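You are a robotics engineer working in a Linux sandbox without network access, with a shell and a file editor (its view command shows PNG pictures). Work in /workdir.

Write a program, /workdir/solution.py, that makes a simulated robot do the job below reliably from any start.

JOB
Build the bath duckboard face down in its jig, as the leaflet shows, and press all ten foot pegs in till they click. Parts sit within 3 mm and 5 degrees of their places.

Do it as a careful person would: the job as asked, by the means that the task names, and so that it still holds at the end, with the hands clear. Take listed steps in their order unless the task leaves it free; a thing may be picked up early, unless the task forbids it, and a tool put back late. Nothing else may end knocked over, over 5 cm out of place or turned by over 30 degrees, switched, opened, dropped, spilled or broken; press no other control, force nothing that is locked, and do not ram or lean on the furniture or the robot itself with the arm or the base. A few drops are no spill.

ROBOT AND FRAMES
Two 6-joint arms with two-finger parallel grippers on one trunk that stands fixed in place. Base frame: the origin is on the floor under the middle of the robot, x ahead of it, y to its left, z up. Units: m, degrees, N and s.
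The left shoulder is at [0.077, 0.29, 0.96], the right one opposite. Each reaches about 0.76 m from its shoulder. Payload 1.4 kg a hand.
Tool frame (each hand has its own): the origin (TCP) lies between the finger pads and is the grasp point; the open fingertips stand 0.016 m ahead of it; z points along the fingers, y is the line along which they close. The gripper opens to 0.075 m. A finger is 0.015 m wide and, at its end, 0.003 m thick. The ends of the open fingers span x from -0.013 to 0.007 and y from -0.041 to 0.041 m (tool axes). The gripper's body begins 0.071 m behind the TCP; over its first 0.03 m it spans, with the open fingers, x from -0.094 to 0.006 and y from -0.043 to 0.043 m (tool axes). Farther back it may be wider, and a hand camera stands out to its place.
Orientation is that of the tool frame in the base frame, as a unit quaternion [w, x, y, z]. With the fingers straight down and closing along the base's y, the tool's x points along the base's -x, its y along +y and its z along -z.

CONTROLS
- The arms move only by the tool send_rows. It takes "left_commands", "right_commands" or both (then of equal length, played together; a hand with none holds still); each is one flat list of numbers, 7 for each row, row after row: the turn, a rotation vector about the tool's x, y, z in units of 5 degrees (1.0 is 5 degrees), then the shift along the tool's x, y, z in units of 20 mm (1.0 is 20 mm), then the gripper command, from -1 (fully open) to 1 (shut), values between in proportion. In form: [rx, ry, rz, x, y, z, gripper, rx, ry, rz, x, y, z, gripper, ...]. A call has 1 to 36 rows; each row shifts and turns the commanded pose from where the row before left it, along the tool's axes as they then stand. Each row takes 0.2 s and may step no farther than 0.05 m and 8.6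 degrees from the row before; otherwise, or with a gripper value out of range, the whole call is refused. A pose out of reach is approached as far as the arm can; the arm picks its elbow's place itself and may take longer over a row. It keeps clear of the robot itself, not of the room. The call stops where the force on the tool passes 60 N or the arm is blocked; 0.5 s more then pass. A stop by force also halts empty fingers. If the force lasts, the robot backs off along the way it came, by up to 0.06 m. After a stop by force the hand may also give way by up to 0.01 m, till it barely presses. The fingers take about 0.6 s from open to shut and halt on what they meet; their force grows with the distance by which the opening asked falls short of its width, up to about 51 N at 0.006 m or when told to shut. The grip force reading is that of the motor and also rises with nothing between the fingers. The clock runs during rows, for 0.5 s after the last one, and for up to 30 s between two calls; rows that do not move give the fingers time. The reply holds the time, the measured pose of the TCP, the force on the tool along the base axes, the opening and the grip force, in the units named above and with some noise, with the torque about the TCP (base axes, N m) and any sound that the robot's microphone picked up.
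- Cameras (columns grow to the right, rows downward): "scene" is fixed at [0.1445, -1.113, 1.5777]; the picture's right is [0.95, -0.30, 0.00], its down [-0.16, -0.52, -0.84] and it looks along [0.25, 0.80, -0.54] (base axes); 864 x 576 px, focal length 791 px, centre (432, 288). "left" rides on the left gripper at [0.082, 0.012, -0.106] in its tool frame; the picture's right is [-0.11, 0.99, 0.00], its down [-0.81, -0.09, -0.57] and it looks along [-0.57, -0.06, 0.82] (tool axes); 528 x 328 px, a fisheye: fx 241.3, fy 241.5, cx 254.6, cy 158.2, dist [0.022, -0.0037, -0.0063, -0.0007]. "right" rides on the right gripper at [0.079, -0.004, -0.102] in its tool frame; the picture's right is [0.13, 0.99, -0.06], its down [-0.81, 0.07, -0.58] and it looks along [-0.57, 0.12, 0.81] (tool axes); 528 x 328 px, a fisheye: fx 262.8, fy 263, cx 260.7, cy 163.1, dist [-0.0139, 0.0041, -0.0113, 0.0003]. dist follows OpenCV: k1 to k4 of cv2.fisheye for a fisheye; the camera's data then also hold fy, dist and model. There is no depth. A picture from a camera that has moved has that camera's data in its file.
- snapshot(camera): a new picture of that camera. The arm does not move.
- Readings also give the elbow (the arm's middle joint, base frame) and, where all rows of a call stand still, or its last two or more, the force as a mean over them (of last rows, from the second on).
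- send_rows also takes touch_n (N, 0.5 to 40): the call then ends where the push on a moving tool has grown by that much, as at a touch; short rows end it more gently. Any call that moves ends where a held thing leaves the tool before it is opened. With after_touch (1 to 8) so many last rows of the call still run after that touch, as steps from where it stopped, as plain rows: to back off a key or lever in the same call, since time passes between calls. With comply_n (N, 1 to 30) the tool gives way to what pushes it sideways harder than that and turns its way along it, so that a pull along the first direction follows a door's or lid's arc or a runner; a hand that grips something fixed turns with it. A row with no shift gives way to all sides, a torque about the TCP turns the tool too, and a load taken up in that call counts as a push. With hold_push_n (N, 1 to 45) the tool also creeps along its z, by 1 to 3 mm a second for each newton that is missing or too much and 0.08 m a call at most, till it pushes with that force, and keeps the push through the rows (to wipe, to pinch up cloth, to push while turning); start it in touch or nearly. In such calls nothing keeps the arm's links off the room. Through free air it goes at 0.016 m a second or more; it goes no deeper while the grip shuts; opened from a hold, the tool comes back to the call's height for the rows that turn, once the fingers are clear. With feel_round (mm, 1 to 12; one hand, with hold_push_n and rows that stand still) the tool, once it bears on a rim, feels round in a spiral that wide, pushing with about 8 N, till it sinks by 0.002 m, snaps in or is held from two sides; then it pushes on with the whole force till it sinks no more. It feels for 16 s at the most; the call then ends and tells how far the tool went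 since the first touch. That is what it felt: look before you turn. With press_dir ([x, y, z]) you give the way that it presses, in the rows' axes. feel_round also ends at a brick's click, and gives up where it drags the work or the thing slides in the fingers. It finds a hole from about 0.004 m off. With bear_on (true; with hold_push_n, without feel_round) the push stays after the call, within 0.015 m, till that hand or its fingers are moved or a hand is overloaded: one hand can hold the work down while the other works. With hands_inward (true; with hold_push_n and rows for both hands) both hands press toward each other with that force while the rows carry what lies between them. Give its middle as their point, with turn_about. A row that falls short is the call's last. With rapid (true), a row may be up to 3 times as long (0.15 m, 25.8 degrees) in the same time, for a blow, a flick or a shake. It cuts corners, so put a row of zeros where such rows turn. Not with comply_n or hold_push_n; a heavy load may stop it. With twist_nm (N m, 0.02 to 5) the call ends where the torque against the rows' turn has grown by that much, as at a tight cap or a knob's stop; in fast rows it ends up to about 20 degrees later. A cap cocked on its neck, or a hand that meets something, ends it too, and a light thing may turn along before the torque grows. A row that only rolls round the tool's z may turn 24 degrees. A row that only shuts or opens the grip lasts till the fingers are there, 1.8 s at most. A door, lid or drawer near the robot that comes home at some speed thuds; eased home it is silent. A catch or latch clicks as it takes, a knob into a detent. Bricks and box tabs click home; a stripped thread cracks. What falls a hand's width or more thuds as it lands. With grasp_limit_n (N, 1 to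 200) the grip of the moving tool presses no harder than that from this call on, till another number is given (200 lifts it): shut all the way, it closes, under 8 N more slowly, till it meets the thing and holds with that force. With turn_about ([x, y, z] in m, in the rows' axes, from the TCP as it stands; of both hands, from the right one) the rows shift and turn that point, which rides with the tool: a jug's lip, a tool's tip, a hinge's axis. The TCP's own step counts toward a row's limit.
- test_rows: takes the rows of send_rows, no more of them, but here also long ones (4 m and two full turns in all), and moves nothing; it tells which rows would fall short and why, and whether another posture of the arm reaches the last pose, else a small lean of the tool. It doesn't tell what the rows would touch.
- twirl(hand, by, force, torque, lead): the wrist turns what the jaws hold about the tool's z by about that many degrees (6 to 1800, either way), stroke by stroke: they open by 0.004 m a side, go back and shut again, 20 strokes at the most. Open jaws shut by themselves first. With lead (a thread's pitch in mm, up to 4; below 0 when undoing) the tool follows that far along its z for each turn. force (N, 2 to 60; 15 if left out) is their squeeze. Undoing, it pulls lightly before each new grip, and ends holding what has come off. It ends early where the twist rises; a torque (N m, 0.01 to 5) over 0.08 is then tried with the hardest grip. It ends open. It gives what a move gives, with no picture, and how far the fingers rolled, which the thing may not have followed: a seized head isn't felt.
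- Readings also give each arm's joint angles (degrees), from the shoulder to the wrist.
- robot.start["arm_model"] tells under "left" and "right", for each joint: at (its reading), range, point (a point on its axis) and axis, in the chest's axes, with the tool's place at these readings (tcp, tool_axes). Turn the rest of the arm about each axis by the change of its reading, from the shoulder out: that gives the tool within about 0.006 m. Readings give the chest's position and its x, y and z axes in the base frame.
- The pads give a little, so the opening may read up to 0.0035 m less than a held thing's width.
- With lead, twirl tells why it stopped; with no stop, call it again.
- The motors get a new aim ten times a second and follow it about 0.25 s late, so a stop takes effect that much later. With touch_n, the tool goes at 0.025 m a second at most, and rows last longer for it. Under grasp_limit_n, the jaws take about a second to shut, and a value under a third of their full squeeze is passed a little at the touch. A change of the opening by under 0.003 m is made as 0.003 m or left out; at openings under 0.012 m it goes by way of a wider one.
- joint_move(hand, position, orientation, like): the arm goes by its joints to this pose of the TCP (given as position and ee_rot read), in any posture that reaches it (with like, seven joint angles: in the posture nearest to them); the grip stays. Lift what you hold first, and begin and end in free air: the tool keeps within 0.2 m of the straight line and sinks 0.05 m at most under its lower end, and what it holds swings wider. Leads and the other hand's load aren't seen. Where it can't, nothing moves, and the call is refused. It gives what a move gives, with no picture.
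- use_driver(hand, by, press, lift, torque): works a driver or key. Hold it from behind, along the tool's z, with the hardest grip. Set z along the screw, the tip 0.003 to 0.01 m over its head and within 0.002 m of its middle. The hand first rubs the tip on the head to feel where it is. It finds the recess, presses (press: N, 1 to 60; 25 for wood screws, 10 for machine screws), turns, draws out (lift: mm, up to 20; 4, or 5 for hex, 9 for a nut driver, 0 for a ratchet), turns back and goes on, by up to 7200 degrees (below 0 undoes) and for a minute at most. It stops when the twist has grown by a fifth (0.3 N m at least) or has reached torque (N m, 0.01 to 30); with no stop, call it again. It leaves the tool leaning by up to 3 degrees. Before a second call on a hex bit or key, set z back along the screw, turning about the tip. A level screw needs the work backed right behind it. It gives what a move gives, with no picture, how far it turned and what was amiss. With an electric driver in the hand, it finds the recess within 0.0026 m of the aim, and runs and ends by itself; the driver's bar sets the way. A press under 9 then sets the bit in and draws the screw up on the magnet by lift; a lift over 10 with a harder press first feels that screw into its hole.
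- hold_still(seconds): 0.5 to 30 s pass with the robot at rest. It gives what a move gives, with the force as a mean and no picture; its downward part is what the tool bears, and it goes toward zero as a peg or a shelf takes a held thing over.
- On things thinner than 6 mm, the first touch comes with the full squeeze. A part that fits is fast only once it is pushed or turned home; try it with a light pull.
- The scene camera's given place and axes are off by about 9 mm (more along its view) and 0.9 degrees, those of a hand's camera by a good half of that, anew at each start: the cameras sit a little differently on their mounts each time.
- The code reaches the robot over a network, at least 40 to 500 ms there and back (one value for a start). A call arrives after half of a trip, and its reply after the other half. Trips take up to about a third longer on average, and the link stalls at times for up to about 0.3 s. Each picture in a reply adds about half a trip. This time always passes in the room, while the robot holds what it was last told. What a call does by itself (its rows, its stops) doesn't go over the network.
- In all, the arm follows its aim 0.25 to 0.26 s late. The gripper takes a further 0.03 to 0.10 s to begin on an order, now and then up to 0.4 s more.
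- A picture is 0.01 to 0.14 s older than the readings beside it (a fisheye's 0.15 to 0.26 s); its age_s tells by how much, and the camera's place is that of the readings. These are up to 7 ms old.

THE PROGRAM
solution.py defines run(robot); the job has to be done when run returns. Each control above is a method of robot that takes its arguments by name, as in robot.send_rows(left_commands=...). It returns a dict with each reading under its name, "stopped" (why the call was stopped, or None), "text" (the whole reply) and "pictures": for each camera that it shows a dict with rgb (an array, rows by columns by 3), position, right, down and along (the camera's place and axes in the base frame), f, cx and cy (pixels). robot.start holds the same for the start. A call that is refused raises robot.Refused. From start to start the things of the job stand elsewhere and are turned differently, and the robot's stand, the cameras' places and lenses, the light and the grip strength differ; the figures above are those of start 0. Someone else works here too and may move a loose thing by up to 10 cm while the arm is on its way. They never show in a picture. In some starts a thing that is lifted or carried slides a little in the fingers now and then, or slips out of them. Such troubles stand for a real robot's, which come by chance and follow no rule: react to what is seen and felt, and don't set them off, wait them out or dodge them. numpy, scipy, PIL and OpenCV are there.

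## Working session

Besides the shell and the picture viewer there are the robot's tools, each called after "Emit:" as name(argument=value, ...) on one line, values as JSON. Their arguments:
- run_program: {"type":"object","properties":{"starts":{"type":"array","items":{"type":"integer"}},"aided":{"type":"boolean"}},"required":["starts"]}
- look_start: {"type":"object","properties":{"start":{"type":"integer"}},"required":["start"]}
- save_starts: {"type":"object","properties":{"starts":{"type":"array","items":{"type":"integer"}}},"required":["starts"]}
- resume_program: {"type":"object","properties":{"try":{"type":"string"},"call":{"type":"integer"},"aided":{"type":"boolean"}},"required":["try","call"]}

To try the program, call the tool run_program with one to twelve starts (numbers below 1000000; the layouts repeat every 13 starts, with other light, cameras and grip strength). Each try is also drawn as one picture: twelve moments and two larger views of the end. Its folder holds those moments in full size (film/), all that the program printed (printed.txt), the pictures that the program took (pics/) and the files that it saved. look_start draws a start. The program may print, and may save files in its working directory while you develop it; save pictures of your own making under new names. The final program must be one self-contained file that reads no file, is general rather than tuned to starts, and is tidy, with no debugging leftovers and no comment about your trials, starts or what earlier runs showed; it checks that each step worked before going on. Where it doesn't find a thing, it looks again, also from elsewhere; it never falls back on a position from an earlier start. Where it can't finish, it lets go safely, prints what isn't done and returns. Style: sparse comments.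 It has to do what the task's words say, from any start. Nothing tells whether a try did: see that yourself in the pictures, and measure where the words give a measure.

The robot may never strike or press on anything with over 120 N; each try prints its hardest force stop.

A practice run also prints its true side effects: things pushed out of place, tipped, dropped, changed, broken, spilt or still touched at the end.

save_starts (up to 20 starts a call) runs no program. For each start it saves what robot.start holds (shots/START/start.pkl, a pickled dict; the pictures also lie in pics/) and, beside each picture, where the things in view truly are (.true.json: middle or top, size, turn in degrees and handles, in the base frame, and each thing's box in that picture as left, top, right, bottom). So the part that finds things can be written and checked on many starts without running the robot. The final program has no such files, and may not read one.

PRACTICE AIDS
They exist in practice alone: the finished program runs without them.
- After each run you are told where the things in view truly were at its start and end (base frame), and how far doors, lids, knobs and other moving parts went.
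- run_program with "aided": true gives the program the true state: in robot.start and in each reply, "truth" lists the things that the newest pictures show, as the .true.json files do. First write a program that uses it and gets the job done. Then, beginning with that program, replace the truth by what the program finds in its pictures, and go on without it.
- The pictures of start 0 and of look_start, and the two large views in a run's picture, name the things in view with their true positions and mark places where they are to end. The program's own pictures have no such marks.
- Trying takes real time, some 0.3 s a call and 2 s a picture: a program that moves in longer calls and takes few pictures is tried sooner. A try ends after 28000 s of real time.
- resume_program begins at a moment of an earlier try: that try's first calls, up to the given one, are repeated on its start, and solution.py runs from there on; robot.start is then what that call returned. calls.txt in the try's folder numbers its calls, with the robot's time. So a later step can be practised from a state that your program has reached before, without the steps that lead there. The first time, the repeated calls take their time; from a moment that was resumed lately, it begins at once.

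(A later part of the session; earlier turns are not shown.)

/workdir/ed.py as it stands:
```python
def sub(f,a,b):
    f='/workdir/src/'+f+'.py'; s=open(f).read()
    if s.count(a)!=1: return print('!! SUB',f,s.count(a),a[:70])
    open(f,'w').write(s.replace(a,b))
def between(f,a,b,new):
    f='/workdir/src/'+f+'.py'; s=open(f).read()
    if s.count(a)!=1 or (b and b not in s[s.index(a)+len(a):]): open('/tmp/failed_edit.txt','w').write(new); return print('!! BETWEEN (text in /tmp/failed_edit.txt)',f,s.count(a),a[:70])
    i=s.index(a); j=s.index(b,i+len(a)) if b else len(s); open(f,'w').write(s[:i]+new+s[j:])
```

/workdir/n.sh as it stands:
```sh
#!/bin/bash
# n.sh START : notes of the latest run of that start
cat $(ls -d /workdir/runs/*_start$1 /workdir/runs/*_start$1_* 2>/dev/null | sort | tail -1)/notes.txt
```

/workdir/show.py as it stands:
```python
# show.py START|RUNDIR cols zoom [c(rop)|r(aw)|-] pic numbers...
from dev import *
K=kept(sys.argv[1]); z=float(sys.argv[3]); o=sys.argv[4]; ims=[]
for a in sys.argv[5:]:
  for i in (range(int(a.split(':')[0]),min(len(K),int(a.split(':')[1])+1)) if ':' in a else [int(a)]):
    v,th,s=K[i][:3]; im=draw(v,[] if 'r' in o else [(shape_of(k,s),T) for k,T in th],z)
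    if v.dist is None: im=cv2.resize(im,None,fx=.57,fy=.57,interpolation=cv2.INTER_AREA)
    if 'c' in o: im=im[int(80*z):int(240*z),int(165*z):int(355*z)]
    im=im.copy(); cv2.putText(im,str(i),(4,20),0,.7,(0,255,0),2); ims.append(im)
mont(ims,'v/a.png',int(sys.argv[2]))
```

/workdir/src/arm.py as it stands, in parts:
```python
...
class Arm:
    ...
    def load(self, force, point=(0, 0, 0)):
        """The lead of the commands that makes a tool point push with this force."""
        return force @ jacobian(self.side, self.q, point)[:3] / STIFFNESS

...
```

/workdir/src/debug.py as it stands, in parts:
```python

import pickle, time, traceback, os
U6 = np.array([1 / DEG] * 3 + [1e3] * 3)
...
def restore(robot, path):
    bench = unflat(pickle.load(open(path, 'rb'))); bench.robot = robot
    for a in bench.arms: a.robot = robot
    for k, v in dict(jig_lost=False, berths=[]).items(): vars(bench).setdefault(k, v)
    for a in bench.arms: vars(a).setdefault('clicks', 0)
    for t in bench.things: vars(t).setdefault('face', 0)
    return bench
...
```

```bash
cd /workdir && python - <<'E'
from ed import *
sub('debug',"    for k, v in dict(jig_lost","""    if robot: robot.start = {'pictures': {c: dict(json.load(open(os.path.dirname(path) + f'/pics/000_{c}.json')), rgb=cv2.imread(os.path.dirname(path) + f'/pics/000_{c}.png')[..., ::-1]) for c in ('scene', 'left', 'right')}}
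    for k, v in dict(jig_lost""")
sub('debug',"import pickle,","import json, pickle,")
E
cat runs/023_start2/pics/000_scene.json | head -c 400; echo; ./n.sh 2 | grep -v "stops so" | cut -c1-150 | head -30; python show.py 026_start2 2 1.3 r 2:3
```

```text
{"position": [0.2627, 0.7792, 1.8572], "right": [-0.9753, -0.2208, 0.0], "down": [-0.1682, 0.743, -0.6478], "along": [0.143, -0.6318, -0.7618], "f": 791.3, "cx": 432.0, "cy": 288.0, "age_s": 0.053}
c0 t0 p-1 ROLL batten 0 16.51 right [596.7 184.0 762.4] tilt 20.00 [35.4 81.7 50.6 -20.9 16.9 74.9]
c4 t555 p-1   jig right 0.75 67 [0.18 0.16 0.07 1.0 0.63 -0.66] 2.34
c4 t555 p0   refit batten 1.00 84 [2.5 0.31 -0.36 -1.9 1.8 5.4]
c6 t559 p0   jig right 0.72 73 [0.04 0.09 -0.06 0.13 -0.14 -0.09] 0.67
c6 t559 p1   refit batten 0.99 91 [0.36 -0.00 0.10 -0.17 -0.27 0.08]
c7 t563 p1 at grasp [0.15 -0.04 -0.08 -1.6 0.12 -0.93] open 41.14
c8 t565 p1 closed 22.00 23.14
c12 t577 p1   jig scene 0.80 99 [0.03 -0.02 -0.00 -0.15 0.32 -0.03] 0.44
c20 t598 p2   jig right 0.71 37 [0.39 0.13 -0.14 -2.2 1.2 -1.2] 3.92
c20 t598 p3 sides [0.56 0.50] [41.0 37.0]
c20 t598 p3 Traceback (most recent call last):
  File "solution.py", line 1874, in run
    try: inner(Spy(robot))
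         ~~~~~^^^^^^^^^^^^
  File "solution.py", line 1793, in run
    roll(job, bar, 55 if bar.face == 1 else 64)
    ~~~~^^^^^^^^^^^^^^^^^^^^^^^^^^^^^^^^^^^^^^^
  File "solution.py", line 1785, in roll
    next(job.overviews())
    ~~~~^^^^^^^^^^^^^^^^^
  File "solution.py", line 1116, in overviews
    probe = View(self.robot.start["pictures"]["scene"])
                 ~~~~~~~~~~~~~~~~~~~~~~~~~~~~^^^^^^^^^
KeyError: 'scene'

c20 t598 p3 real 53.92 cpu 0.91
```

View /workdir/v/a.png

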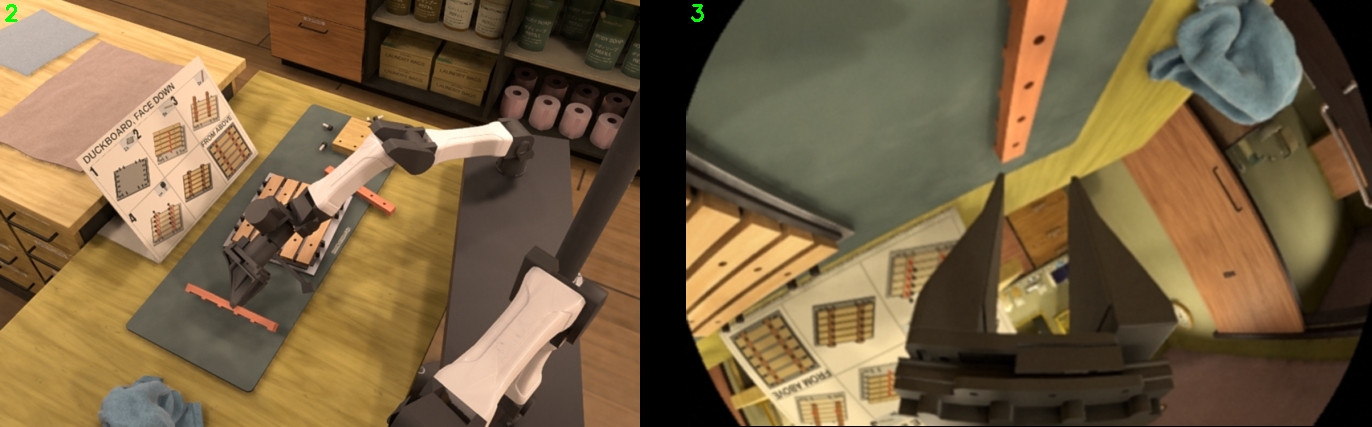

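```bash
cd /workdir && wc -l src/*.py && cat build.sh ed.py
```

```text
   131 src/arm.py
   101 src/belief.py
    55 src/cam.py
    66 src/debug.py
   191 src/find.py
    85 src/fit.py
   225 src/job.py
   128 src/kin.py
    22 src/main.py
    61 src/old_fit.py
    80 src/old_pegs.py
   335 src/pegs.py
    90 src/plan.py
   152 src/shapes.py
   273 src/world.py
    12 src/x1.py
    38 src/x10.py
    12 src/x11.py
    31 src/x12.py
    29 src/x13.py
    32 src/x14.py
    46 src/x15.py
    31 src/x2.py
    21 src/x3.py
    21 src/x4.py
    18 src/x5.py
    16 src/x6.py
    21 src/x7.py
    49 src/x8.py
    15 src/x9.py
    47 src/x_probe.py
  2434 total
#!/bin/bash
# build.sh [extra]: development build (with notes); see final.sh for the clean one
cd /workdir; cat src/{kin,cam,shapes,fit,find,belief,arm,plan,world,job,pegs}.py $1 src/debug.py > solution.py; python -c "import ast;ast.parse(open('solution.py').read())"
def sub(f,a,b):
    f='/workdir/src/'+f+'.py'; s=open(f).read()
    if s.count(a)!=1: return print('!! SUB',f,s.count(a),a[:70])
    open(f,'w').write(s.replace(a,b))
def between(f,a,b,new):
    f='/workdir/src/'+f+'.py'; s=open(f).read()
    if s.count(a)!=1 or (b and b not in s[s.index(a)+len(a):]): open('/tmp/failed_edit.txt','w').write(new); return print('!! BETWEEN (text in /tmp/failed_edit.txt)',f,s.count(a),a[:70])
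    i=s.index(a); j=s.index(b,i+len(a)) if b else len(s); open(f,'w').write(s[:i]+new+s[j:])
```

```bash
cd /workdir && cat src/pegs.py src/main.py src/debug.py
```

```text
Hop = collections.namedtuple("Hop", "peg arm grasp opening goal")
ANGLES, HOLDS = 72, 74
TILTS = np.arange(-35, 61, 5) * DEG
LEANS = np.arange(-24, 25, 8) * DEG
Pinch = collections.namedtuple("Pinch", "along low opening lengthwise drawback")
PINCHES = [Pinch(0.0, 0.0, 0.032, False, 0.0),  # round the head
           Pinch(0.011, 0.001, 0.046, True, 2.0),  # from head to tip
           Pinch(0.015, 0.003, 0.020, False, 1.5),  # round the shank
           Pinch(0.0, 0.012, 0.026, True, 2.0)]  # by the head's faces, above the shank
GRIP_DEPTH = 0.002  # how far the fingertips reach past the middle of a head that is to be pressed


def level_frame(T):
    """A level frame at a peg's head that turns with a lying peg."""
    return pose(about(2, 0 if stance(T) else np.arctan2(-T[1, 2], -T[0, 2])), apply(T, HEAD))


def peg_grasps(T, scale, cramped):
    """Sets of tool poses round a peg, each with its opening, its costs and the holds that result.

    A hold is the peg's angle in the fingers in steps of 5 degrees; in the last two they close along it.
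    """
    frame, tip, way = level_frame(T), -T[:3, 2], stance(T)
    cramped = cramped and not way
    for along, low, opening, lengthwise, drawback in PINCHES[:1 if way else 4 if cramped else 2]:
        yaw, tilt, lean, aside = choices(np.arange(0, 360, 10 if way else 15 if cramped else 90) * DEG, TILTS,
                                         [0] if way else LEANS, [0, -0.004, 0.004] if cramped else [0])
        R = frame[:3, :3] @ tool_axes(yaw, tilt, lean)
        local = tip @ R
        skew = np.abs(np.arcsin(np.minimum(np.abs(local[:, 1]), 1)) / DEG - 90 * lengthwise)
        angle = np.arctan2(local[:, 0], local[:, 2]) / DEG
        ahead = (np.abs(angle) < 63) & (not lengthwise)
        keep = (skew < 40) & (~ahead | ((skew < 10) & (along == 0)))
        back = np.where(ahead & (way == 0), GRIP_DEPTH - (local @ (fingertips(0) - PADS).T).max(1), along)
        middle = frame[:3, 3] + np.outer(back, tip) + np.outer(aside, frame[:3, 1])
        poses = tips_at(R, middle, frame[2, 3] + (-GRIP_DEPTH if way else low - scale * HEAD_R), opening)
        costs = (drawback + (lean / (12 * DEG)) ** 2 + (skew / 20) ** 2 + 50 * np.abs(aside) + 0.3 * (tilt / (30 * DEG) - 0.6) ** 2
                 + (np.maximum(tilt / DEG - (50 if way else 40), 0) / 6) ** 2)
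        holds = np.where(lengthwise, ANGLES + (local[:, 1] > 0), np.round(angle / 5).astype(int) % ANGLES)
        yield poses[keep], opening, costs[keep], holds[keep]


class Pegger(Builder):
    """Brings the pegs to their holes and presses them home."""

    def __init__(self, robot):
        super().__init__(robot)
        self.home, self.clicked, self.presses = {}, set(), collections.Counter()
        self.sweep, self.setbacks = None, 0

    @property
    def tip(self):
        return -PEG_L * self.scale * UP

    def sockets(self):
        return [(bar, hole * self.scale) for bar in self.all_of("batten") if self.in_jig(bar) for hole in BATTEN_HOLES]

    def mouth(self, index):
        bar, hole = self.sockets()[index]
        return apply(bar.T, hole)

    def open_sockets(self):
        return [k for k in range(len(self.sockets())) if k not in self.home]

    def socket_of(self, peg):
        """The number of the hole in which a peg stands, or None."""
        return next((k for k in self.open_sockets() if stance(peg.T) > 0 and norm((peg.place - self.mouth(k))[:2]) < 0.006), None)

    def loose_pegs(self):
        return [peg for peg in self.all_of("peg") if peg not in self.home.values()]

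    def note_pegs(self, view, focus=None):
        """Adds the pegs that a view shows; those near its focus count as seen well."""
        if view.dist is not None:
            self.refit(view, self.block, [0.2, 0.2, 1.5, 3, 3, 0.5])
        shape = PegShape(self.scale)
        for found in find_pegs(view, shape, self.level, self.block, self.all_of("jig", "block", "slat", "batten"),
                               map(self.mouth, self.open_sockets())):
            if not any(same_peg(view, peg.T, found.T) for peg in self.all_of("peg")):
                peg = Thing("peg", shape, found.T)
                peg.doubt = 1.5 * inv(found.information)
                peg.sure = stance(peg.T) > 0 or (focus is not None and norm((peg.place - focus)[:2]) < 0.04)
                note("found peg", "ULD"[1 - stance(peg.T)], apply(peg.T, HEAD) * 1000, -peg.T[:3, 2], found.support, found.count)
                self.things.append(peg)

    def inspect(self, point, distance=0.17):
        """Looks closely at a spot and notes anew what lies there."""
        self.forget([peg for peg in self.loose_pegs() if norm((peg.place - point)[:2]) < 0.03])
        self.note_pegs(self.look_at(self.nearest(point), point, distance), point)

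    def peg_views(self):
        for x, y in ((0.04, 0), (0, -0.08), (0.11, 0), (0, 0.08), (-0.08, 0)):
            point = apply(self.block.T, [x, y, 0])
            with contextlib.suppress(Failure):
                yield self.look_at(self.nearest(point), point, 0.25)

    def survey_pegs(self):
        """Looks round the block for all pegs at first, and later farther afield whenever none is known."""
        if self.sweep is None:
            self.sweep = itertools.chain(self.peg_views(), self.views(), self.peg_views(), self.views())
            for view in self.peg_views():
                self.note_pegs(view)
                if len(self.all_of("peg")) >= len(self.sockets()):
                    break
        while not self.loose_pegs() or not all(peg.sure for peg in self.loose_pegs()):
            if self.loose_pegs():
                self.inspect(apply(next(peg for peg in self.loose_pegs() if not peg.sure).T, 2 * HEAD))
            elif view := next(self.sweep, None):
                self.note_pegs(view)
            else:
                return

    def peg_lay_bys(self):
        """Poses for a lying peg on the free table between the arms."""
        spots = np.c_[(*choices([0.29, 0.26, 0.33], [-0.08, 0.08, 0.0], [self.level - MAT + HEAD_R * self.scale]),)]
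        fixed = [thing for thing in self.things if thing.kind != "peg"]
        room = np.minimum(clearance(shift(spots), np.zeros((1, 4)), fixed, 0), 0.069)
        return [lying(spot, yaw * DEG, self.scale) for spot in spots[np.argsort(-room, kind="stable")[:2]] for yaw in range(0, 360, 15)]

    def posture(self, arm, poses):
        q = arm.motors(poses)
        return strain(arm, poses) + 0.1 * q[..., 4] ** 2 + 0.05 * q[..., 5] ** 2

    def grip_costs(self, arm, T, real):
        """For each hold, the cost of the best hand round a peg at this pose, and that hand's pose and opening."""
        table, best = np.full(HOLDS, np.inf), {}
        floor = min(apply(T, HEAD)[2] - HEAD_R, self.level) - 0.004
        skip = [] if real else self.loose_pegs()
        for poses, opening, costs, holds in peg_grasps(T, self.scale, real):
            costs = costs + self.posture(arm, poses) + real * self.setbacks * np.random.random(HOLDS)[holds]
            able = np.flatnonzero(np.isfinite(costs))
            costs[able] += crowding(self.gap(poses[able], opening, skip, floor) + 0.0015, 0.0055) * 2
            for k in able:
                if costs[k] < table[holds[k]]:
                    table[holds[k]], best[holds[k]] = costs[k], (inv(level_frame(T)) @ poses[k], opening)
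        return table, best

    def next_hop(self):
        """Shares the pegs out among the holes; returns the first carry of the cheapest route, by way of lay-bys or not."""
        pegs, lay_bys, empty = self.loose_pegs(), self.peg_lay_bys(), self.open_sockets()
        stations = [peg.T for peg in pegs] + lay_bys + [shift(self.mouth(k) + HEAD_H * self.scale * UP) for k in empty]
        first, last = len(pegs), len(pegs) + len(lay_bys)
        grips = [[self.grip_costs(arm, T, k < first) for k, T in enumerate(stations)] for arm in self.arms]
        takes = np.array([[table for table, _ in row] for row in grips])

        def hop(source, costs, goal):
            side, hold = np.unravel_index(costs.argmin(), costs.shape)
            return Hop(pegs[source], self.arms[side], *grips[side][source][1][hold], goal)

        for source, peg in enumerate(pegs):
            if self.socket_of(peg) is not None and np.isfinite(takes[:, source].min()):
                return hop(source, takes[:, source], self.socket_of(peg))
        puts = takes.copy()
        puts[:, first:last, :ANGLES] = np.min([np.roll(takes[:, first:last, :ANGLES], k, 2) + 0.2 * k * k for k in range(-4, 5)], 0)
        puts[:, :first] = takes[:, last:] = np.inf
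        carries = takes[:, :, None] + puts[:, None] + 4
        hops = carries.min((0, 3))
        routes = csgraph.shortest_path(hops)
        totals = np.minimum(routes[:first, last:], 1000)
        source, socket = min(zip(*linear_sum_assignment(totals)), key=lambda pair: totals[pair])
        note("routes", [totals[pair] for pair in zip(*linear_sum_assignment(totals))])
        if totals[source, socket] == 1000:
            self.forget(pegs)
            raise Failure("no peg is within reach")
        target = (hops[source] + routes[:, last + socket]).argmin()
        return hop(source, carries[:, source, target], (lay_bys + empty)[target - first])

    def see_peg(self, view, peg):
        """Makes sure of a peg's place, unless something stands in the way."""
        others = [thing for thing in self.all_of("jig", "block", "slat", "batten", "peg") if thing is not peg]
        if stance(peg.T) or len(trace(view, peg.shape, peg.T, others)[0]) > 0.7 * len(trace(view, peg.shape, peg.T)[0]) > 18:
            if not self.refit(view, peg, peg.doubt + covariance([2, 2, 0, 1.5, 1.5, 1.5]), 0.55):
                raise Failure("the peg is not where it was")

    def take_peg(self, arm, peg, grasp, opening):
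        def over(height):
            return shift(height * UP) @ level_frame(peg.T) @ grasp

        arm.opening = opening
        self.travel(arm, over(0.03))
        self.see_peg(self.look(arm), peg)
        arm.settle(over(0.014 if stance(peg.T) > 0 else 0.02))
        arm.slide(over(0 if stance(peg.T) > 0 else -0.004))
        note("at grasp", six(inv(over(0)) @ arm.T) * U6, "dz", (arm.T - over(0))[2, 3] * 1000)
        arm.grip(0)
        note("closed", arm.width * 1000)
        if arm.width < 0.002:
            raise Failure("the fingers did not close on the peg")
        local = inv(arm.T) @ peg.T
        lengthwise = arm.width > 0.022 or 0.0058 < arm.width < 0.011
        axis = unit(local[:3, 2] * ([0, 1, 0] if lengthwise else [1, 0, 1]) + [1e-6, 0, 0])
        across = unit(np.cross([0, 1, 0], axis))
        R = np.c_[across, np.cross(axis, across), axis]
        pivot = self.tip / 2 if arm.width > 0.022 else HEAD
        arm.held, arm.hold = peg, pose(R, apply(local, pivot) * [1, 0, 1] - R @ pivot)
        note("hold", apply(arm.hold, HEAD) * 1000, np.arctan2(-arm.hold[0, 2], -arm.hold[2, 2]) / DEG)

    def put_axes(self, arm, T, pivot, leans, floor):
        """The best tool axes that bring the held peg to a pose, leant about a point of it if need be."""
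        roll, lean = choices(np.arange(0, 360, 5) * DEG, np.array(leans) * DEG)
        poses = T @ shift(pivot) @ pose(about(2, roll) @ about(1, lean), np.zeros(3)) @ shift(-pivot) @ inv(arm.hold)
        costs = self.posture(arm, poses) + (lean / (6 * DEG)) ** 2 + (poses[:, 2, 1] / 0.25) ** 2
        best, cost = cheapest(costs, lambda some: crowding(self.gap(poses[some], arm.width + 0.008, [arm.held], floor), 0.004))
        if best is None:
            raise Failure("the peg cannot be put there as it is held")
        note("put", cost, "tilt", -np.arcsin(poses[best, 2, 0]) / DEG, "lean", lean[best] / DEG, "q", arm.motors(poses[best]) / DEG)
        return poses[best]

    def lay_peg(self, arm, T):
        peg, floor = arm.held, self.level - MAT
        tool = self.put_axes(arm, T, HEAD, range(-90, 91, 5), floor - 0.008)
        lowest = min(apply(tool @ arm.hold, self.tip)[2], apply(tool, hand_balls(arm.width)[:, :3])[:, 2].min(), floor)
        tool = shift((floor - lowest) * UP) @ tool
        self.travel(arm, shift(0.02 * UP) @ tool)
        arm.slide(shift(-0.002 * UP) @ tool)
        peg.T, arm.held = arm.T @ arm.hold, None
        note("laid", (arm.T - tool)[:3, 3] * 1000, apply(peg.T, HEAD) * 1000, -peg.T[:3, 2])
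        arm.grip(arm.width + 0.004)
        arm.grip(arm.width + 0.006)
        arm.lift(0.03)
        self.inspect(apply(peg.T, 2 * HEAD))

    def insert(self, arm, index):
        """Sets the held peg's shank into a hole, trying where the hole most likely is after each miss."""
        peg, bar = arm.held, self.sockets()[index][0]

        def plan():
            home = shift(self.mouth(index) + (HEAD_H + 0.002) * UP)
            R = self.put_axes(arm, home, self.tip, range(-6, 7, 2), self.level)[:3, :3]
            return R, about(2, arm.motors(pose(R, self.mouth(index)))[0])

        def over(offset, height):
            return pose(R, self.mouth(index) + axes @ [*offset, height] - R @ apply(arm.hold, self.tip))

        def miss():
            return (apply(arm.T @ arm.hold, self.tip) - self.mouth(index)) @ axes

        R, axes = plan()
        self.travel(arm, over((0, 0), 0.03))
        self.belief.loosen_jig(0.0003)
        self.refit(self.see_held(arm, [1, 6, 0.1, 2, 0.5, 2]), bar, [0.2, 0.1, 0.2, 0.5, 0.5, 0.3])
        note("hold", apply(arm.hold, HEAD) * 1000, np.arctan2(-arm.hold[0, 2], -arm.hold[2, 2]) / DEG)
        R, axes = plan()
        spots = np.mgrid[-18:19, -8:9].transpose(1, 2, 0) * 0.0005
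        chance, drift = 1 / (1 + ((spots / [0.003, 0.0013]) ** 2).sum(2)) ** 2, np.array([0.001, 0.0])
        for attempt in range(14):
            aim = spots.reshape(-1, 2)[ndimage.gaussian_filter(chance, 2).argmax()]
            arm.settle(over(aim - drift, 0.007))
            if attempt % 4 == 0:
                self.refit(self.see_held(arm, [0.5, 1.5, 0.1, 0.5, 0.3, 0.5]), bar, [0.1, 0.1, 0.1, 0.5, 0.5, 0.3])
                note("hold", apply(arm.hold, HEAD) * 1000, np.arctan2(-arm.hold[0, 2], -arm.hold[2, 2]) / DEG)
            above = miss()
            arm.slide(over(aim - drift, -0.008))
            landed = miss()
            note("try", aim * 1000, drift * 1000, "above", above * 1000, "landed", landed * 1000)
            if landed[2] < -0.0015:
                arm.bear(over(landed[:2], -0.006), [3, 5, 7, 7, 7], 1.2)
                note("deeper", miss() * 1000)
                if miss()[2] < -0.006:
                    return
            # A tip that misses skids outward, so the hole is nowhere along its track.
            track = np.linspace([min(landed[0], aim[0]), landed[1]], landed[:2], 6)
            chance *= 1 - 0.9 * np.exp(-(norm(spots[:, :, None] - track, axis=3).min(2) / 0.0015) ** 4)
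            drift[1] += 0.6 * np.clip(landed[1] - aim[1], -0.003, 0.003)
            arm.lift(0.007)
        raise Failure("the peg did not go into its hole")

    def press(self, arm, index):
        """Presses the held peg, which stands in its hole, ever harder till it clicks, and once more."""
        peg, start, heard = arm.held, arm.T, 0
        top = self.mouth(index) + HEAD_H * self.scale * UP
        stroke = (start @ arm.hold)[2, 3] - top[2]

        def sunk():
            return shift(np.clip((arm.T - start)[2, 3] - 0.001, -stroke, 0) * UP) @ start

        self.presses[index] += 1
        for force in range(12, 45, 4):
            heard += "snap" in arm.bear(sunk(), [force - 2] + [force] * 4) or heard > 0
            note("push", force, ((arm.T @ arm.hold)[:3, 3] - top) * 1000, arm.reply[arm.side + "_force"], heard)
            if heard:
                self.clicked.add(index)
            if heard or self.presses[index] > 3:
                self.home[index] = peg
            if heard > 1:
                break
        arm.bear(sunk(), force * np.array([0.55, 0.3, 0.1, 0.03]), 0)
        note("eased", ((arm.T @ arm.hold)[:3, 3] - top) * 1000)
        peg.T, arm.held = shift(top), None
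        arm.grip(0.03)
        arm.lift(0.025)
        if not heard:
            raise Failure("the peg did not click")

    def move_peg(self, peg, arm, grasp, opening, goal):
        note("HOP", "ULD"[1 - stance(peg.T)], peg.place * 1000, arm.side, "tilt", -np.arcsin(grasp[2, 0]) / DEG, "lean", np.arcsin(grasp[2, 1]) / DEG, "open", opening * 1000, goal if isinstance(goal, int) else "lay-by")
        standing = self.socket_of(peg) is not None
        try:
            self.take_peg(arm, peg, grasp, opening)
            if not standing:
                arm.lift(0.036)
                if not isinstance(goal, int):
                    return self.lay_peg(arm, goal)
                self.insert(arm, goal)
                standing = True
            self.press(arm, goal)
            self.setbacks = 0
            checkpoint(self, f"peg{len(self.home)}")
        except Failure as trouble:
            note("FAILED", trouble, arm.width * 1000)
            self.setbacks += 1
            self.recover_peg(arm, peg, standing)

    def recover_peg(self, arm, peg, standing):
        """Lays down a peg that is still held, or else looks where it has got to."""
        if arm.held and arm.width > 0.002 and not standing:
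            with contextlib.suppress(Failure):
                arm.lift(0.03)
                return self.lay_peg(arm, max(self.peg_lay_bys(), key=lambda T: T[0, 2] - norm(T[:3, 3] - BASES[arm.side])))
        if arm.held:
            peg.T = arm.T @ arm.hold
        self.let_go(arm, 0.012)
        self.inspect(np.r_[apply(peg.T, 2 * HEAD)[:2], self.level + 0.015])

    def press_all(self):
        for _ in range(60):
            if not self.open_sockets():
                return
            with contextlib.suppress(Failure):
                self.survey_pegs()
                if not self.loose_pegs():
                    return
                self.move_peg(*self.next_hop())


def run(robot):
    job = Pegger(robot)
    try:
        job.seek_jig()
        for arm in job.arms:
            job.calibrate(arm)
        job.lay_all("slat")
        job.lay_all("batten")
        job.press_all()
    except (Failure, robot.Refused) as trouble:
        print("Stopped:", trouble)
    for arm in job.arms:
        with contextlib.suppress(Failure, robot.Refused):
            if arm.held:
                job.recover(arm)
            job.park(arm)
    missing = {kind: job.seated(kind).count(None) if job.jig else "all" for kind in ("slat", "batten")}
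    missing["peg"] = 2 * len(BATTEN_HOLES) - len(job.clicked)
    undone = [f"{count} {kind}(s)" for kind, count in missing.items() if count]
    print("Not in place: " + ", ".join(undone) if undone else "The duckboard is built, and all ten pegs have clicked.")


import json, pickle, time, traceback, os
U6 = np.array([1 / DEG] * 3 + [1e3] * 3)
KEPT, CALLS, PENDING = [], [0, 0], []
def fmt(x):
    if isinstance(x, (float, np.floating)): return f'{x:.2f}'
    if isinstance(x, (np.ndarray, list, tuple)) and np.asarray(x).dtype.kind in 'fib': return '[' + ' '.join(f'{v:.1f}' if abs(v) >= 1 else f'{v:.2f}' for v in np.ravel(x)) + ']'
    return str(x)
NOTES = open('notes.txt', 'w') if 'runs' in os.getcwd() or not os.path.exists('dev.py') else None
def note(*a):
    print(f'c{CALLS[0]} t{CALLS[1]:.0f} p{len(KEPT) + len(PENDING) - 1}', *map(fmt, a), file=NOTES, flush=True)
def flush():
    for bench, view in PENDING:
        v = copy.copy(view); v.rgb = np.uint8(v.rgb + .5); v.usable = np.packbits(v.usable > .5)
        KEPT.append((v, [(t.kind, t.T.copy()) for t in bench.things if t.kind != 'furniture'], bench.scale, bench.level, {a.side: (a.T, a.width) for a in bench.arms}))
    PENDING.clear()
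def keep(bench, view):
    flush(); PENDING.append((bench, view))
class Spy:
    def __init__(s, robot): s.r = robot; s.start = robot.start; s.Refused = robot.Refused
    def __getattr__(s, name):
        def call(**kw):
            flush(); CALLS[0] += 1
            reply = getattr(s.r, name)(**kw)
            CALLS[1] = reply.get('clock', CALLS[1])
            for line in reply.get('text', '').split('\n'):
                if name != 'snapshot' and not line.startswith(('clock', 'left_', 'right_', 'chest', 'left joints', 'right joints', 'stops so')): note('SAID', line)
            return reply
        return call
def checkpoint(bench, name):
    robot = bench.robot; bench.robot = None; sweep = bench.sweep; bench.sweep = None
    for a in bench.arms: a.robot = None
    pickle.dump(flat(bench), open(f'{name}.pkl', 'wb')); note('CHECKPOINT', name)
    bench.robot = robot; bench.sweep = sweep
    for a in bench.arms: a.robot = robot
def flat(x, seen=None):
    seen = {} if seen is None else seen
    if id(x) in seen: return seen[id(x)]
    if type(x).__name__ in globals() and hasattr(x, '__dict__'):
        d = seen[id(x)] = {'__class__': type(x).__name__}; d.update({k: flat(v, seen) for k, v in vars(x).items()}); return d
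    if type(x) is dict: return {k: flat(v, seen) for k, v in x.items()}
    if isinstance(x, (list, tuple)): return [flat(v, seen) for v in x]
    return x
def unflat(x, seen=None):
    seen = {} if seen is None else seen
    if id(x) in seen: return seen[id(x)]
    if isinstance(x, dict) and '__class__' in x:
        o = seen[id(x)] = object.__new__(globals()[x['__class__']]); vars(o).update({k: unflat(v, seen) for k, v in x.items() if k != '__class__'}); return o
    if type(x) is dict: return {k: unflat(v, seen) for k, v in x.items()}
    if isinstance(x, list): return [unflat(v, seen) for v in x]
    return x
def restore(robot, path):
    bench = unflat(pickle.load(open(path, 'rb'))); bench.robot = robot
    for a in bench.arms: a.robot = robot
    if robot: robot.start = {'pictures': {c: dict(json.load(open(os.path.dirname(path) + f'/pics/000_{c}.json')), rgb=cv2.imread(os.path.dirname(path) + f'/pics/000_{c}.png')[..., ::-1]) for c in ('scene', 'left', 'right')}}
    for k, v in dict(jig_lost=False, berths=[]).items(): vars(bench).setdefault(k, v)
    for a in bench.arms: vars(a).setdefault('clicks', 0)
    for t in bench.things: vars(t).setdefault('face', 0)
    return bench
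def run(robot, inner=globals().get('run')):
    t0 = time.time(); c0 = time.process_time()
    try: inner(Spy(robot))
    except Exception: note(traceback.format_exc()); print(traceback.format_exc()[-500:])
    finally:
        flush(); pickle.dump(flat(KEPT), open('kept.pkl', 'wb')); note('real', time.time() - t0, 'cpu', time.process_time() - c0)
```

```bash
cd /workdir && cat src/job.py
```

```text
Carry = collections.namedtuple("Carry", "cost grasp rest arm bar")
SLIPPED = [4, 10, 2, 6, 1, 4]
LEAD = np.array([0.03, 0.03, 0.03, 0.005, 0.005, 0.005])


def cost_of(plan):
    return plan[0]


class Builder(Bench):
    """Lays the slats and battens."""

    def __init__(self, robot):
        super().__init__(robot)
        self.berths = []

    def seats(self, kind):
        s = self.scale
        if kind == "slat":
            return [self.jig.T @ shift(s * np.array([0, k * PITCH, SLAT[2]])) for k in range(-2, 3)]
        top = SLAT[2] + BATTEN[2] - NOTCH
        return [self.jig.T @ pose(about(2, np.pi / 2), s * np.array([k * SPAN, 0, top])) for k in (-1, 1)]

    def seated(self, kind):
        """The bar that lies in each seat, or None."""
        def sits(bar, seat):
            T = inv(seat) @ bar.T
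            return not bar.face and norm(T[:2, 3]) < 0.003 and T[2, 3] + 0.1 * abs(T[2, 0]) < 0.0026 and abs(T[1, 0]) < 0.03
        return [next((bar for bar in self.all_of(kind) if sits(bar, seat)), None) for seat in self.seats(kind)]

    def loose(self, kind):
        return [bar for bar in self.all_of(kind) if bar not in self.seated(kind)]

    def note_bars(self, view):
        for kind, span in (("batten", 4 * PITCH), ("slat", 2 * SPAN)):
            shape = bar_shape(self.scale, kind)
            for height in (0.013,) if view.dist is None else (0.013, 0.035):
                for found in find_bars(view, shape, span * self.scale, self.level + height):
                    bar = Thing(kind, shape, found.T)
                    if view.dist is None and self.in_jig(bar):
                        bar.T[:3, 3] = view.on_level(bar.place, self.seats(kind)[0][2, 3] + 0.006)
                    known = any(norm((other.place - bar.place)[:2]) < 0.05 and abs((inv(other.T) @ bar.T)[1, 3]) < 0.016
                                and abs(other.T[:3, 0] @ bar.T[:3, 0]) > 0.98 for other in self.all_of("slat", "batten"))
                    if found.support > 0.75 and not known and bar.place[0] < 0.72:
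                        note("found", kind, bar.place * 1000, yaw_of(bar.T) / DEG, found.support)
                        self.things.append(bar)

    def note_block(self, view):
        found = find_block(view.without(self.jig.lumps()), self.level, self.scale)
        note("block", found.support, found.count, found.T[:3, 3] * 1000, yaw_of(found.T) / DEG)
        if found.support > 0.7 and found.count > 32:
            T = pose(about(2, wrap(yaw_of(found.T), np.pi)), view.on_level(found.T[:3, 3], self.level + BLOCK[2] * self.scale))
            self.forget(self.all_of("block"))
            self.things.append(Thing("block", drilled_shape(self.scale, BLOCK, []), T))

    def survey(self, kind):
        """Finds the loose bars anew, till one of this kind is among them."""
        self.forget(self.loose("slat") + self.loose("batten"))
        for number, view in enumerate(self.views()):
            if not self.all_of("block"):
                self.note_block(view)
            self.note_bars(view)
            if len(self.all_of(kind)) >= len(self.seats(kind)) or (number and self.loose(kind)):
                return
        raise Failure(f"no {kind} was found")

    def plan_carry(self, arm, bar, start, seat, rolls):
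        """The best way from a pose to a seat: its cost, the tool in the bar's frame and the bar in the seat's."""
        _, half, height = bar.shape.boxes[0, 3:] * [1, 1, 2]
        flip, tilt, along, end, roll = choices([0, np.pi], np.arange(-25, 46, 5) * DEG, np.arange(-0.08, 0.081, 0.01),
                                               [0, np.pi], np.array(rolls) * DEG)
        grasps = tips_at(tool_axes(flip, tilt), np.outer(along, [1, 0, 0]), -0.011, 0)
        rests = pose(about(2, end), np.zeros(3)) @ pose(about(0, roll), np.c_[
            0 * roll, -0.7 * height * np.sin(roll), half * np.abs(np.sin(roll)) + height * (np.cos(roll) - 1)])
        takes, puts = start @ grasps, seat @ rests @ grasps
        costs = strain(arm, takes) + strain(arm, puts) + (along / 0.04) ** 2 + (tilt / (30 * DEG)) ** 2 + np.abs(roll) / (4 * DEG)
        best, cost = cheapest(costs, lambda some: crowding(self.gap(takes[some], 2 * half + 0.006, [bar], self.level - MAT - 0.002))
                              + crowding(self.gap(puts[some], 2 * half + 0.003, [bar], self.level - MAT - 0.002)))
        return (np.inf, None, None) if best is None else (cost, grasps[best], rests[best])

    def best_carry(self, bar, start, seat, rolls=range(-24, 25, 4)):
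        return min((Carry(*self.plan_carry(arm, bar, start, seat, rolls), arm, bar) for arm in self.arms), key=cost_of)

    def lay_bys(self, bar, spots):
        """The bar's poses at those spots that are free."""
        balls = np.c_[np.linspace(-0.12, 0.12, 13), np.zeros((13, 2)), np.full(13, 0.035)]
        others = [thing for thing in self.things if thing is not bar]
        return [shift(2 * bar.shape.boxes[0, 5] * UP) @ T for T in spots if clearance(T, balls, others, 0) > 0]

    def approach(self, arm, bar, grasp):
        """Stops above a bar and makes sure of its place."""
        width = 2 * bar.shape.boxes[0, 4]
        arm.opening = max(np.arange(0.018, 0.005, -0.002) + width,
                          key=lambda opening: min(self.gap(bar.T @ grasp, opening, [bar], 0), (opening - width) / 2))
        self.travel(arm, shift(0.033 * UP) @ bar.T @ grasp)
        for _ in range(3):
            if not self.refit(self.look(arm), bar, [3, 1.5, 2, 5, 5, 4]):
                raise Failure("it is not where it was")
            if norm((bar.T @ grasp - arm.T)[:2, 3]) < 0.004 and norm(six(inv(arm.T) @ bar.T @ grasp)[:3]) < 3 * DEG:
                return
            arm.settle(shift(0.025 * UP) @ bar.T @ grasp)

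    def take_bar(self, arm, bar, grasp):
        width = 2 * bar.shape.boxes[0, 4]
        arm.glide(shift(0.016 * UP) @ bar.T @ grasp, bar.T @ grasp)
        note("at grasp", six(inv(bar.T @ grasp) @ arm.T) * U6, "open", arm.opening * 1000)
        arm.grip(0)
        note("closed", arm.width * 1000, width * 1000)
        if not -0.005 < arm.width - width < 0.003:
            raise Failure("the fingers did not close on it")
        arm.held, arm.hold = bar, inv(arm.T) @ bar.T
        arm.rise(0.035)

    def set_down(self, arm, T):
        self.travel(arm, shift(0.035 * UP) @ T @ inv(arm.hold))
        arm.glide(shift(-0.002 * UP) @ T @ inv(arm.hold))
        arm.held.T, arm.held = T, None
        arm.grip(arm.width + 0.008)
        arm.glide(arm.T @ shift(-0.025 * UP), fade=False)
        self.let_go(arm, 0)

    def seat_bar(self, arm, bar, index, rest):
        def goal(height):
            return shift(height * UP) @ self.seats(bar.kind)[index] @ rest

        def miss():
            self.belief.loosen_jig(0.0003)
            self.see_held(arm, [0.3, 1, 0.3, 1, 0.5, 1], SLIPPED)
            note("miss", six(inv(goal(0)) @ bar.T) * U6)
            return six(inv(goal(0)) @ bar.T)

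        self.travel(arm, goal(0.03) @ inv(arm.hold))
        self.see_held(arm, [1.5, 3, 1.5, 2, 2, 2], SLIPPED)
        for _ in range(3):
            for _ in range(3):
                arm.settle(goal(0.011) @ inv(arm.hold))
                error = miss()
                if norm((bar.T - goal(0))[:2, 3]) + 0.1 * abs(error[2]) < 0.002:
                    break
            lead = np.zeros(6)
            for number in range(5):
                arm.glide(goal(-0.005) @ nudge(lead) @ inv(arm.hold), pace=0.002, push=1.0 * (number > 0))
                error = miss()
                if (bar.T - goal(0))[2, 3] + 0.1 * abs(error[1]) < 0.002:
                    break
                lead = np.clip(0.6 * lead - 1.3 * error * [0, 0, 1, 1, 1, 0], -LEAD, LEAD)
            else:
                continue
            break
        self.let_go(arm)
        view, left = self.look(arm), bar.T
        bar.T = self.seats(bar.kind)[index] @ pose(about(2, yaw_of(rest)), np.zeros(3))
        if not self.refit(view, bar, [1.5, 1, 1, 2, 2, 2]):
            bar.T = left
            raise Failure("it does not lie in its seat")
        note("LEFT", six(inv(self.seats(bar.kind)[index]) @ bar.T @ pose(about(2, yaw_of(rest)), np.zeros(3))) * U6)

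    def recover(self, arm):
        """Puts down what the hand still holds, and draws the hand back."""
        with contextlib.suppress(Failure):
            if arm.held and arm.width > 0.003:
                low = np.concatenate(Thing("load", arm.held.shape, arm.T @ arm.hold).lumps())[:, 2].min()
                arm.goal = arm.q
                arm.glide(shift(min(self.level - low, 0) * UP) @ arm.T, fade=False)
        with contextlib.suppress(Failure):
            self.let_go(arm, 0.012)

    def next_carry(self, kind):
        """The carry to do next, and its seat's number or else the pose of a lay-by."""
        seats, bars = self.seats(kind), self.loose(kind)
        empty = [k for k, bar in enumerate(self.seated(kind)) if not bar]
        index = max(empty, key=lambda k: seats[k][0, 3])
        astray = [bar for bar in bars if self.in_jig(bar)]
        if astray:
            bars = [max(astray, key=lambda bar: bar.place[2])]
            index = min(empty, key=lambda k: norm(seats[k][:3, 3] - bars[0].place))
        options = [(self.best_carry(bar, bar.T, seats[index]), 0, index) for bar in bars]
        if min(carry.cost for carry, _, _ in options) > 4:
            between = [pose(about(2, yaw * DEG), [x, y, self.level - MAT])
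                       for x, y, yaw in itertools.product((0.33, 0.28), (0.0, 0.1, -0.1), (90, 70, 110))]
            options += [(self.best_carry(bar, bar.T, T, [0]), 3 + self.best_carry(bar, T, seats[index]).cost, T)
                        for bar in bars for T in self.lay_bys(bar, between)[:3]]
        carry, onward, goal = min(options, key=lambda option: option[0].cost + option[1])
        note("plan", kind, index, carry.arm.side, carry.cost, onward, *([] if carry.grasp is None else ["tilt", -np.arcsin(carry.grasp[2, 0]) / DEG, "along", carry.grasp[0, 3], "roll", np.arccos(carry.rest[2, 2]) / DEG]))
        if not np.isfinite(carry.cost + onward):
            raise Failure(f"no {kind} is within reach")
        return carry, goal

    def move_bar(self, carry, goal):
        _, grasp, rest, arm, bar = carry
        try:
            self.approach(arm, bar, grasp)
            if bar in self.seated(bar.kind):
                return
            self.take_bar(arm, bar, grasp)
            if isinstance(goal, int):
                self.seat_bar(arm, bar, goal, rest)
            else:
                self.set_down(arm, goal @ rest)
        except Failure as trouble:
            note("FAILED", trouble, arm.width * 1000)
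            self.recover(arm)
            raise

    def all_seated(self, kind):
        """Looks over the whole jig to make sure that every seat is still filled."""
        view = self.look_at(min(self.arms, key=lambda arm: norm(arm.T[:3, 3] - self.jig.place)), self.jig.place, 0.22)
        self.forget([bar for bar in self.seated(kind) if not self.refit(view, bar, [0.3, 0.2, 0.5, 1.5, 1.5, 0.3], 0.5)])
        return all(self.seated(kind))

    def lay_all(self, kind):
        for _ in range(10 + 3 * len(self.seats(kind))):
            if not all(self.seated(kind)) and not self.loose(kind):
                self.survey(kind)
            try:
                if not all(self.seated(kind)):
                    self.move_bar(*self.next_carry(kind))
                elif self.all_seated(kind):
                    checkpoint(self, kind)
                    return
            except Failure:
                self.forget(self.loose(kind))
        raise Failure(f"not every {kind} is seated")
```

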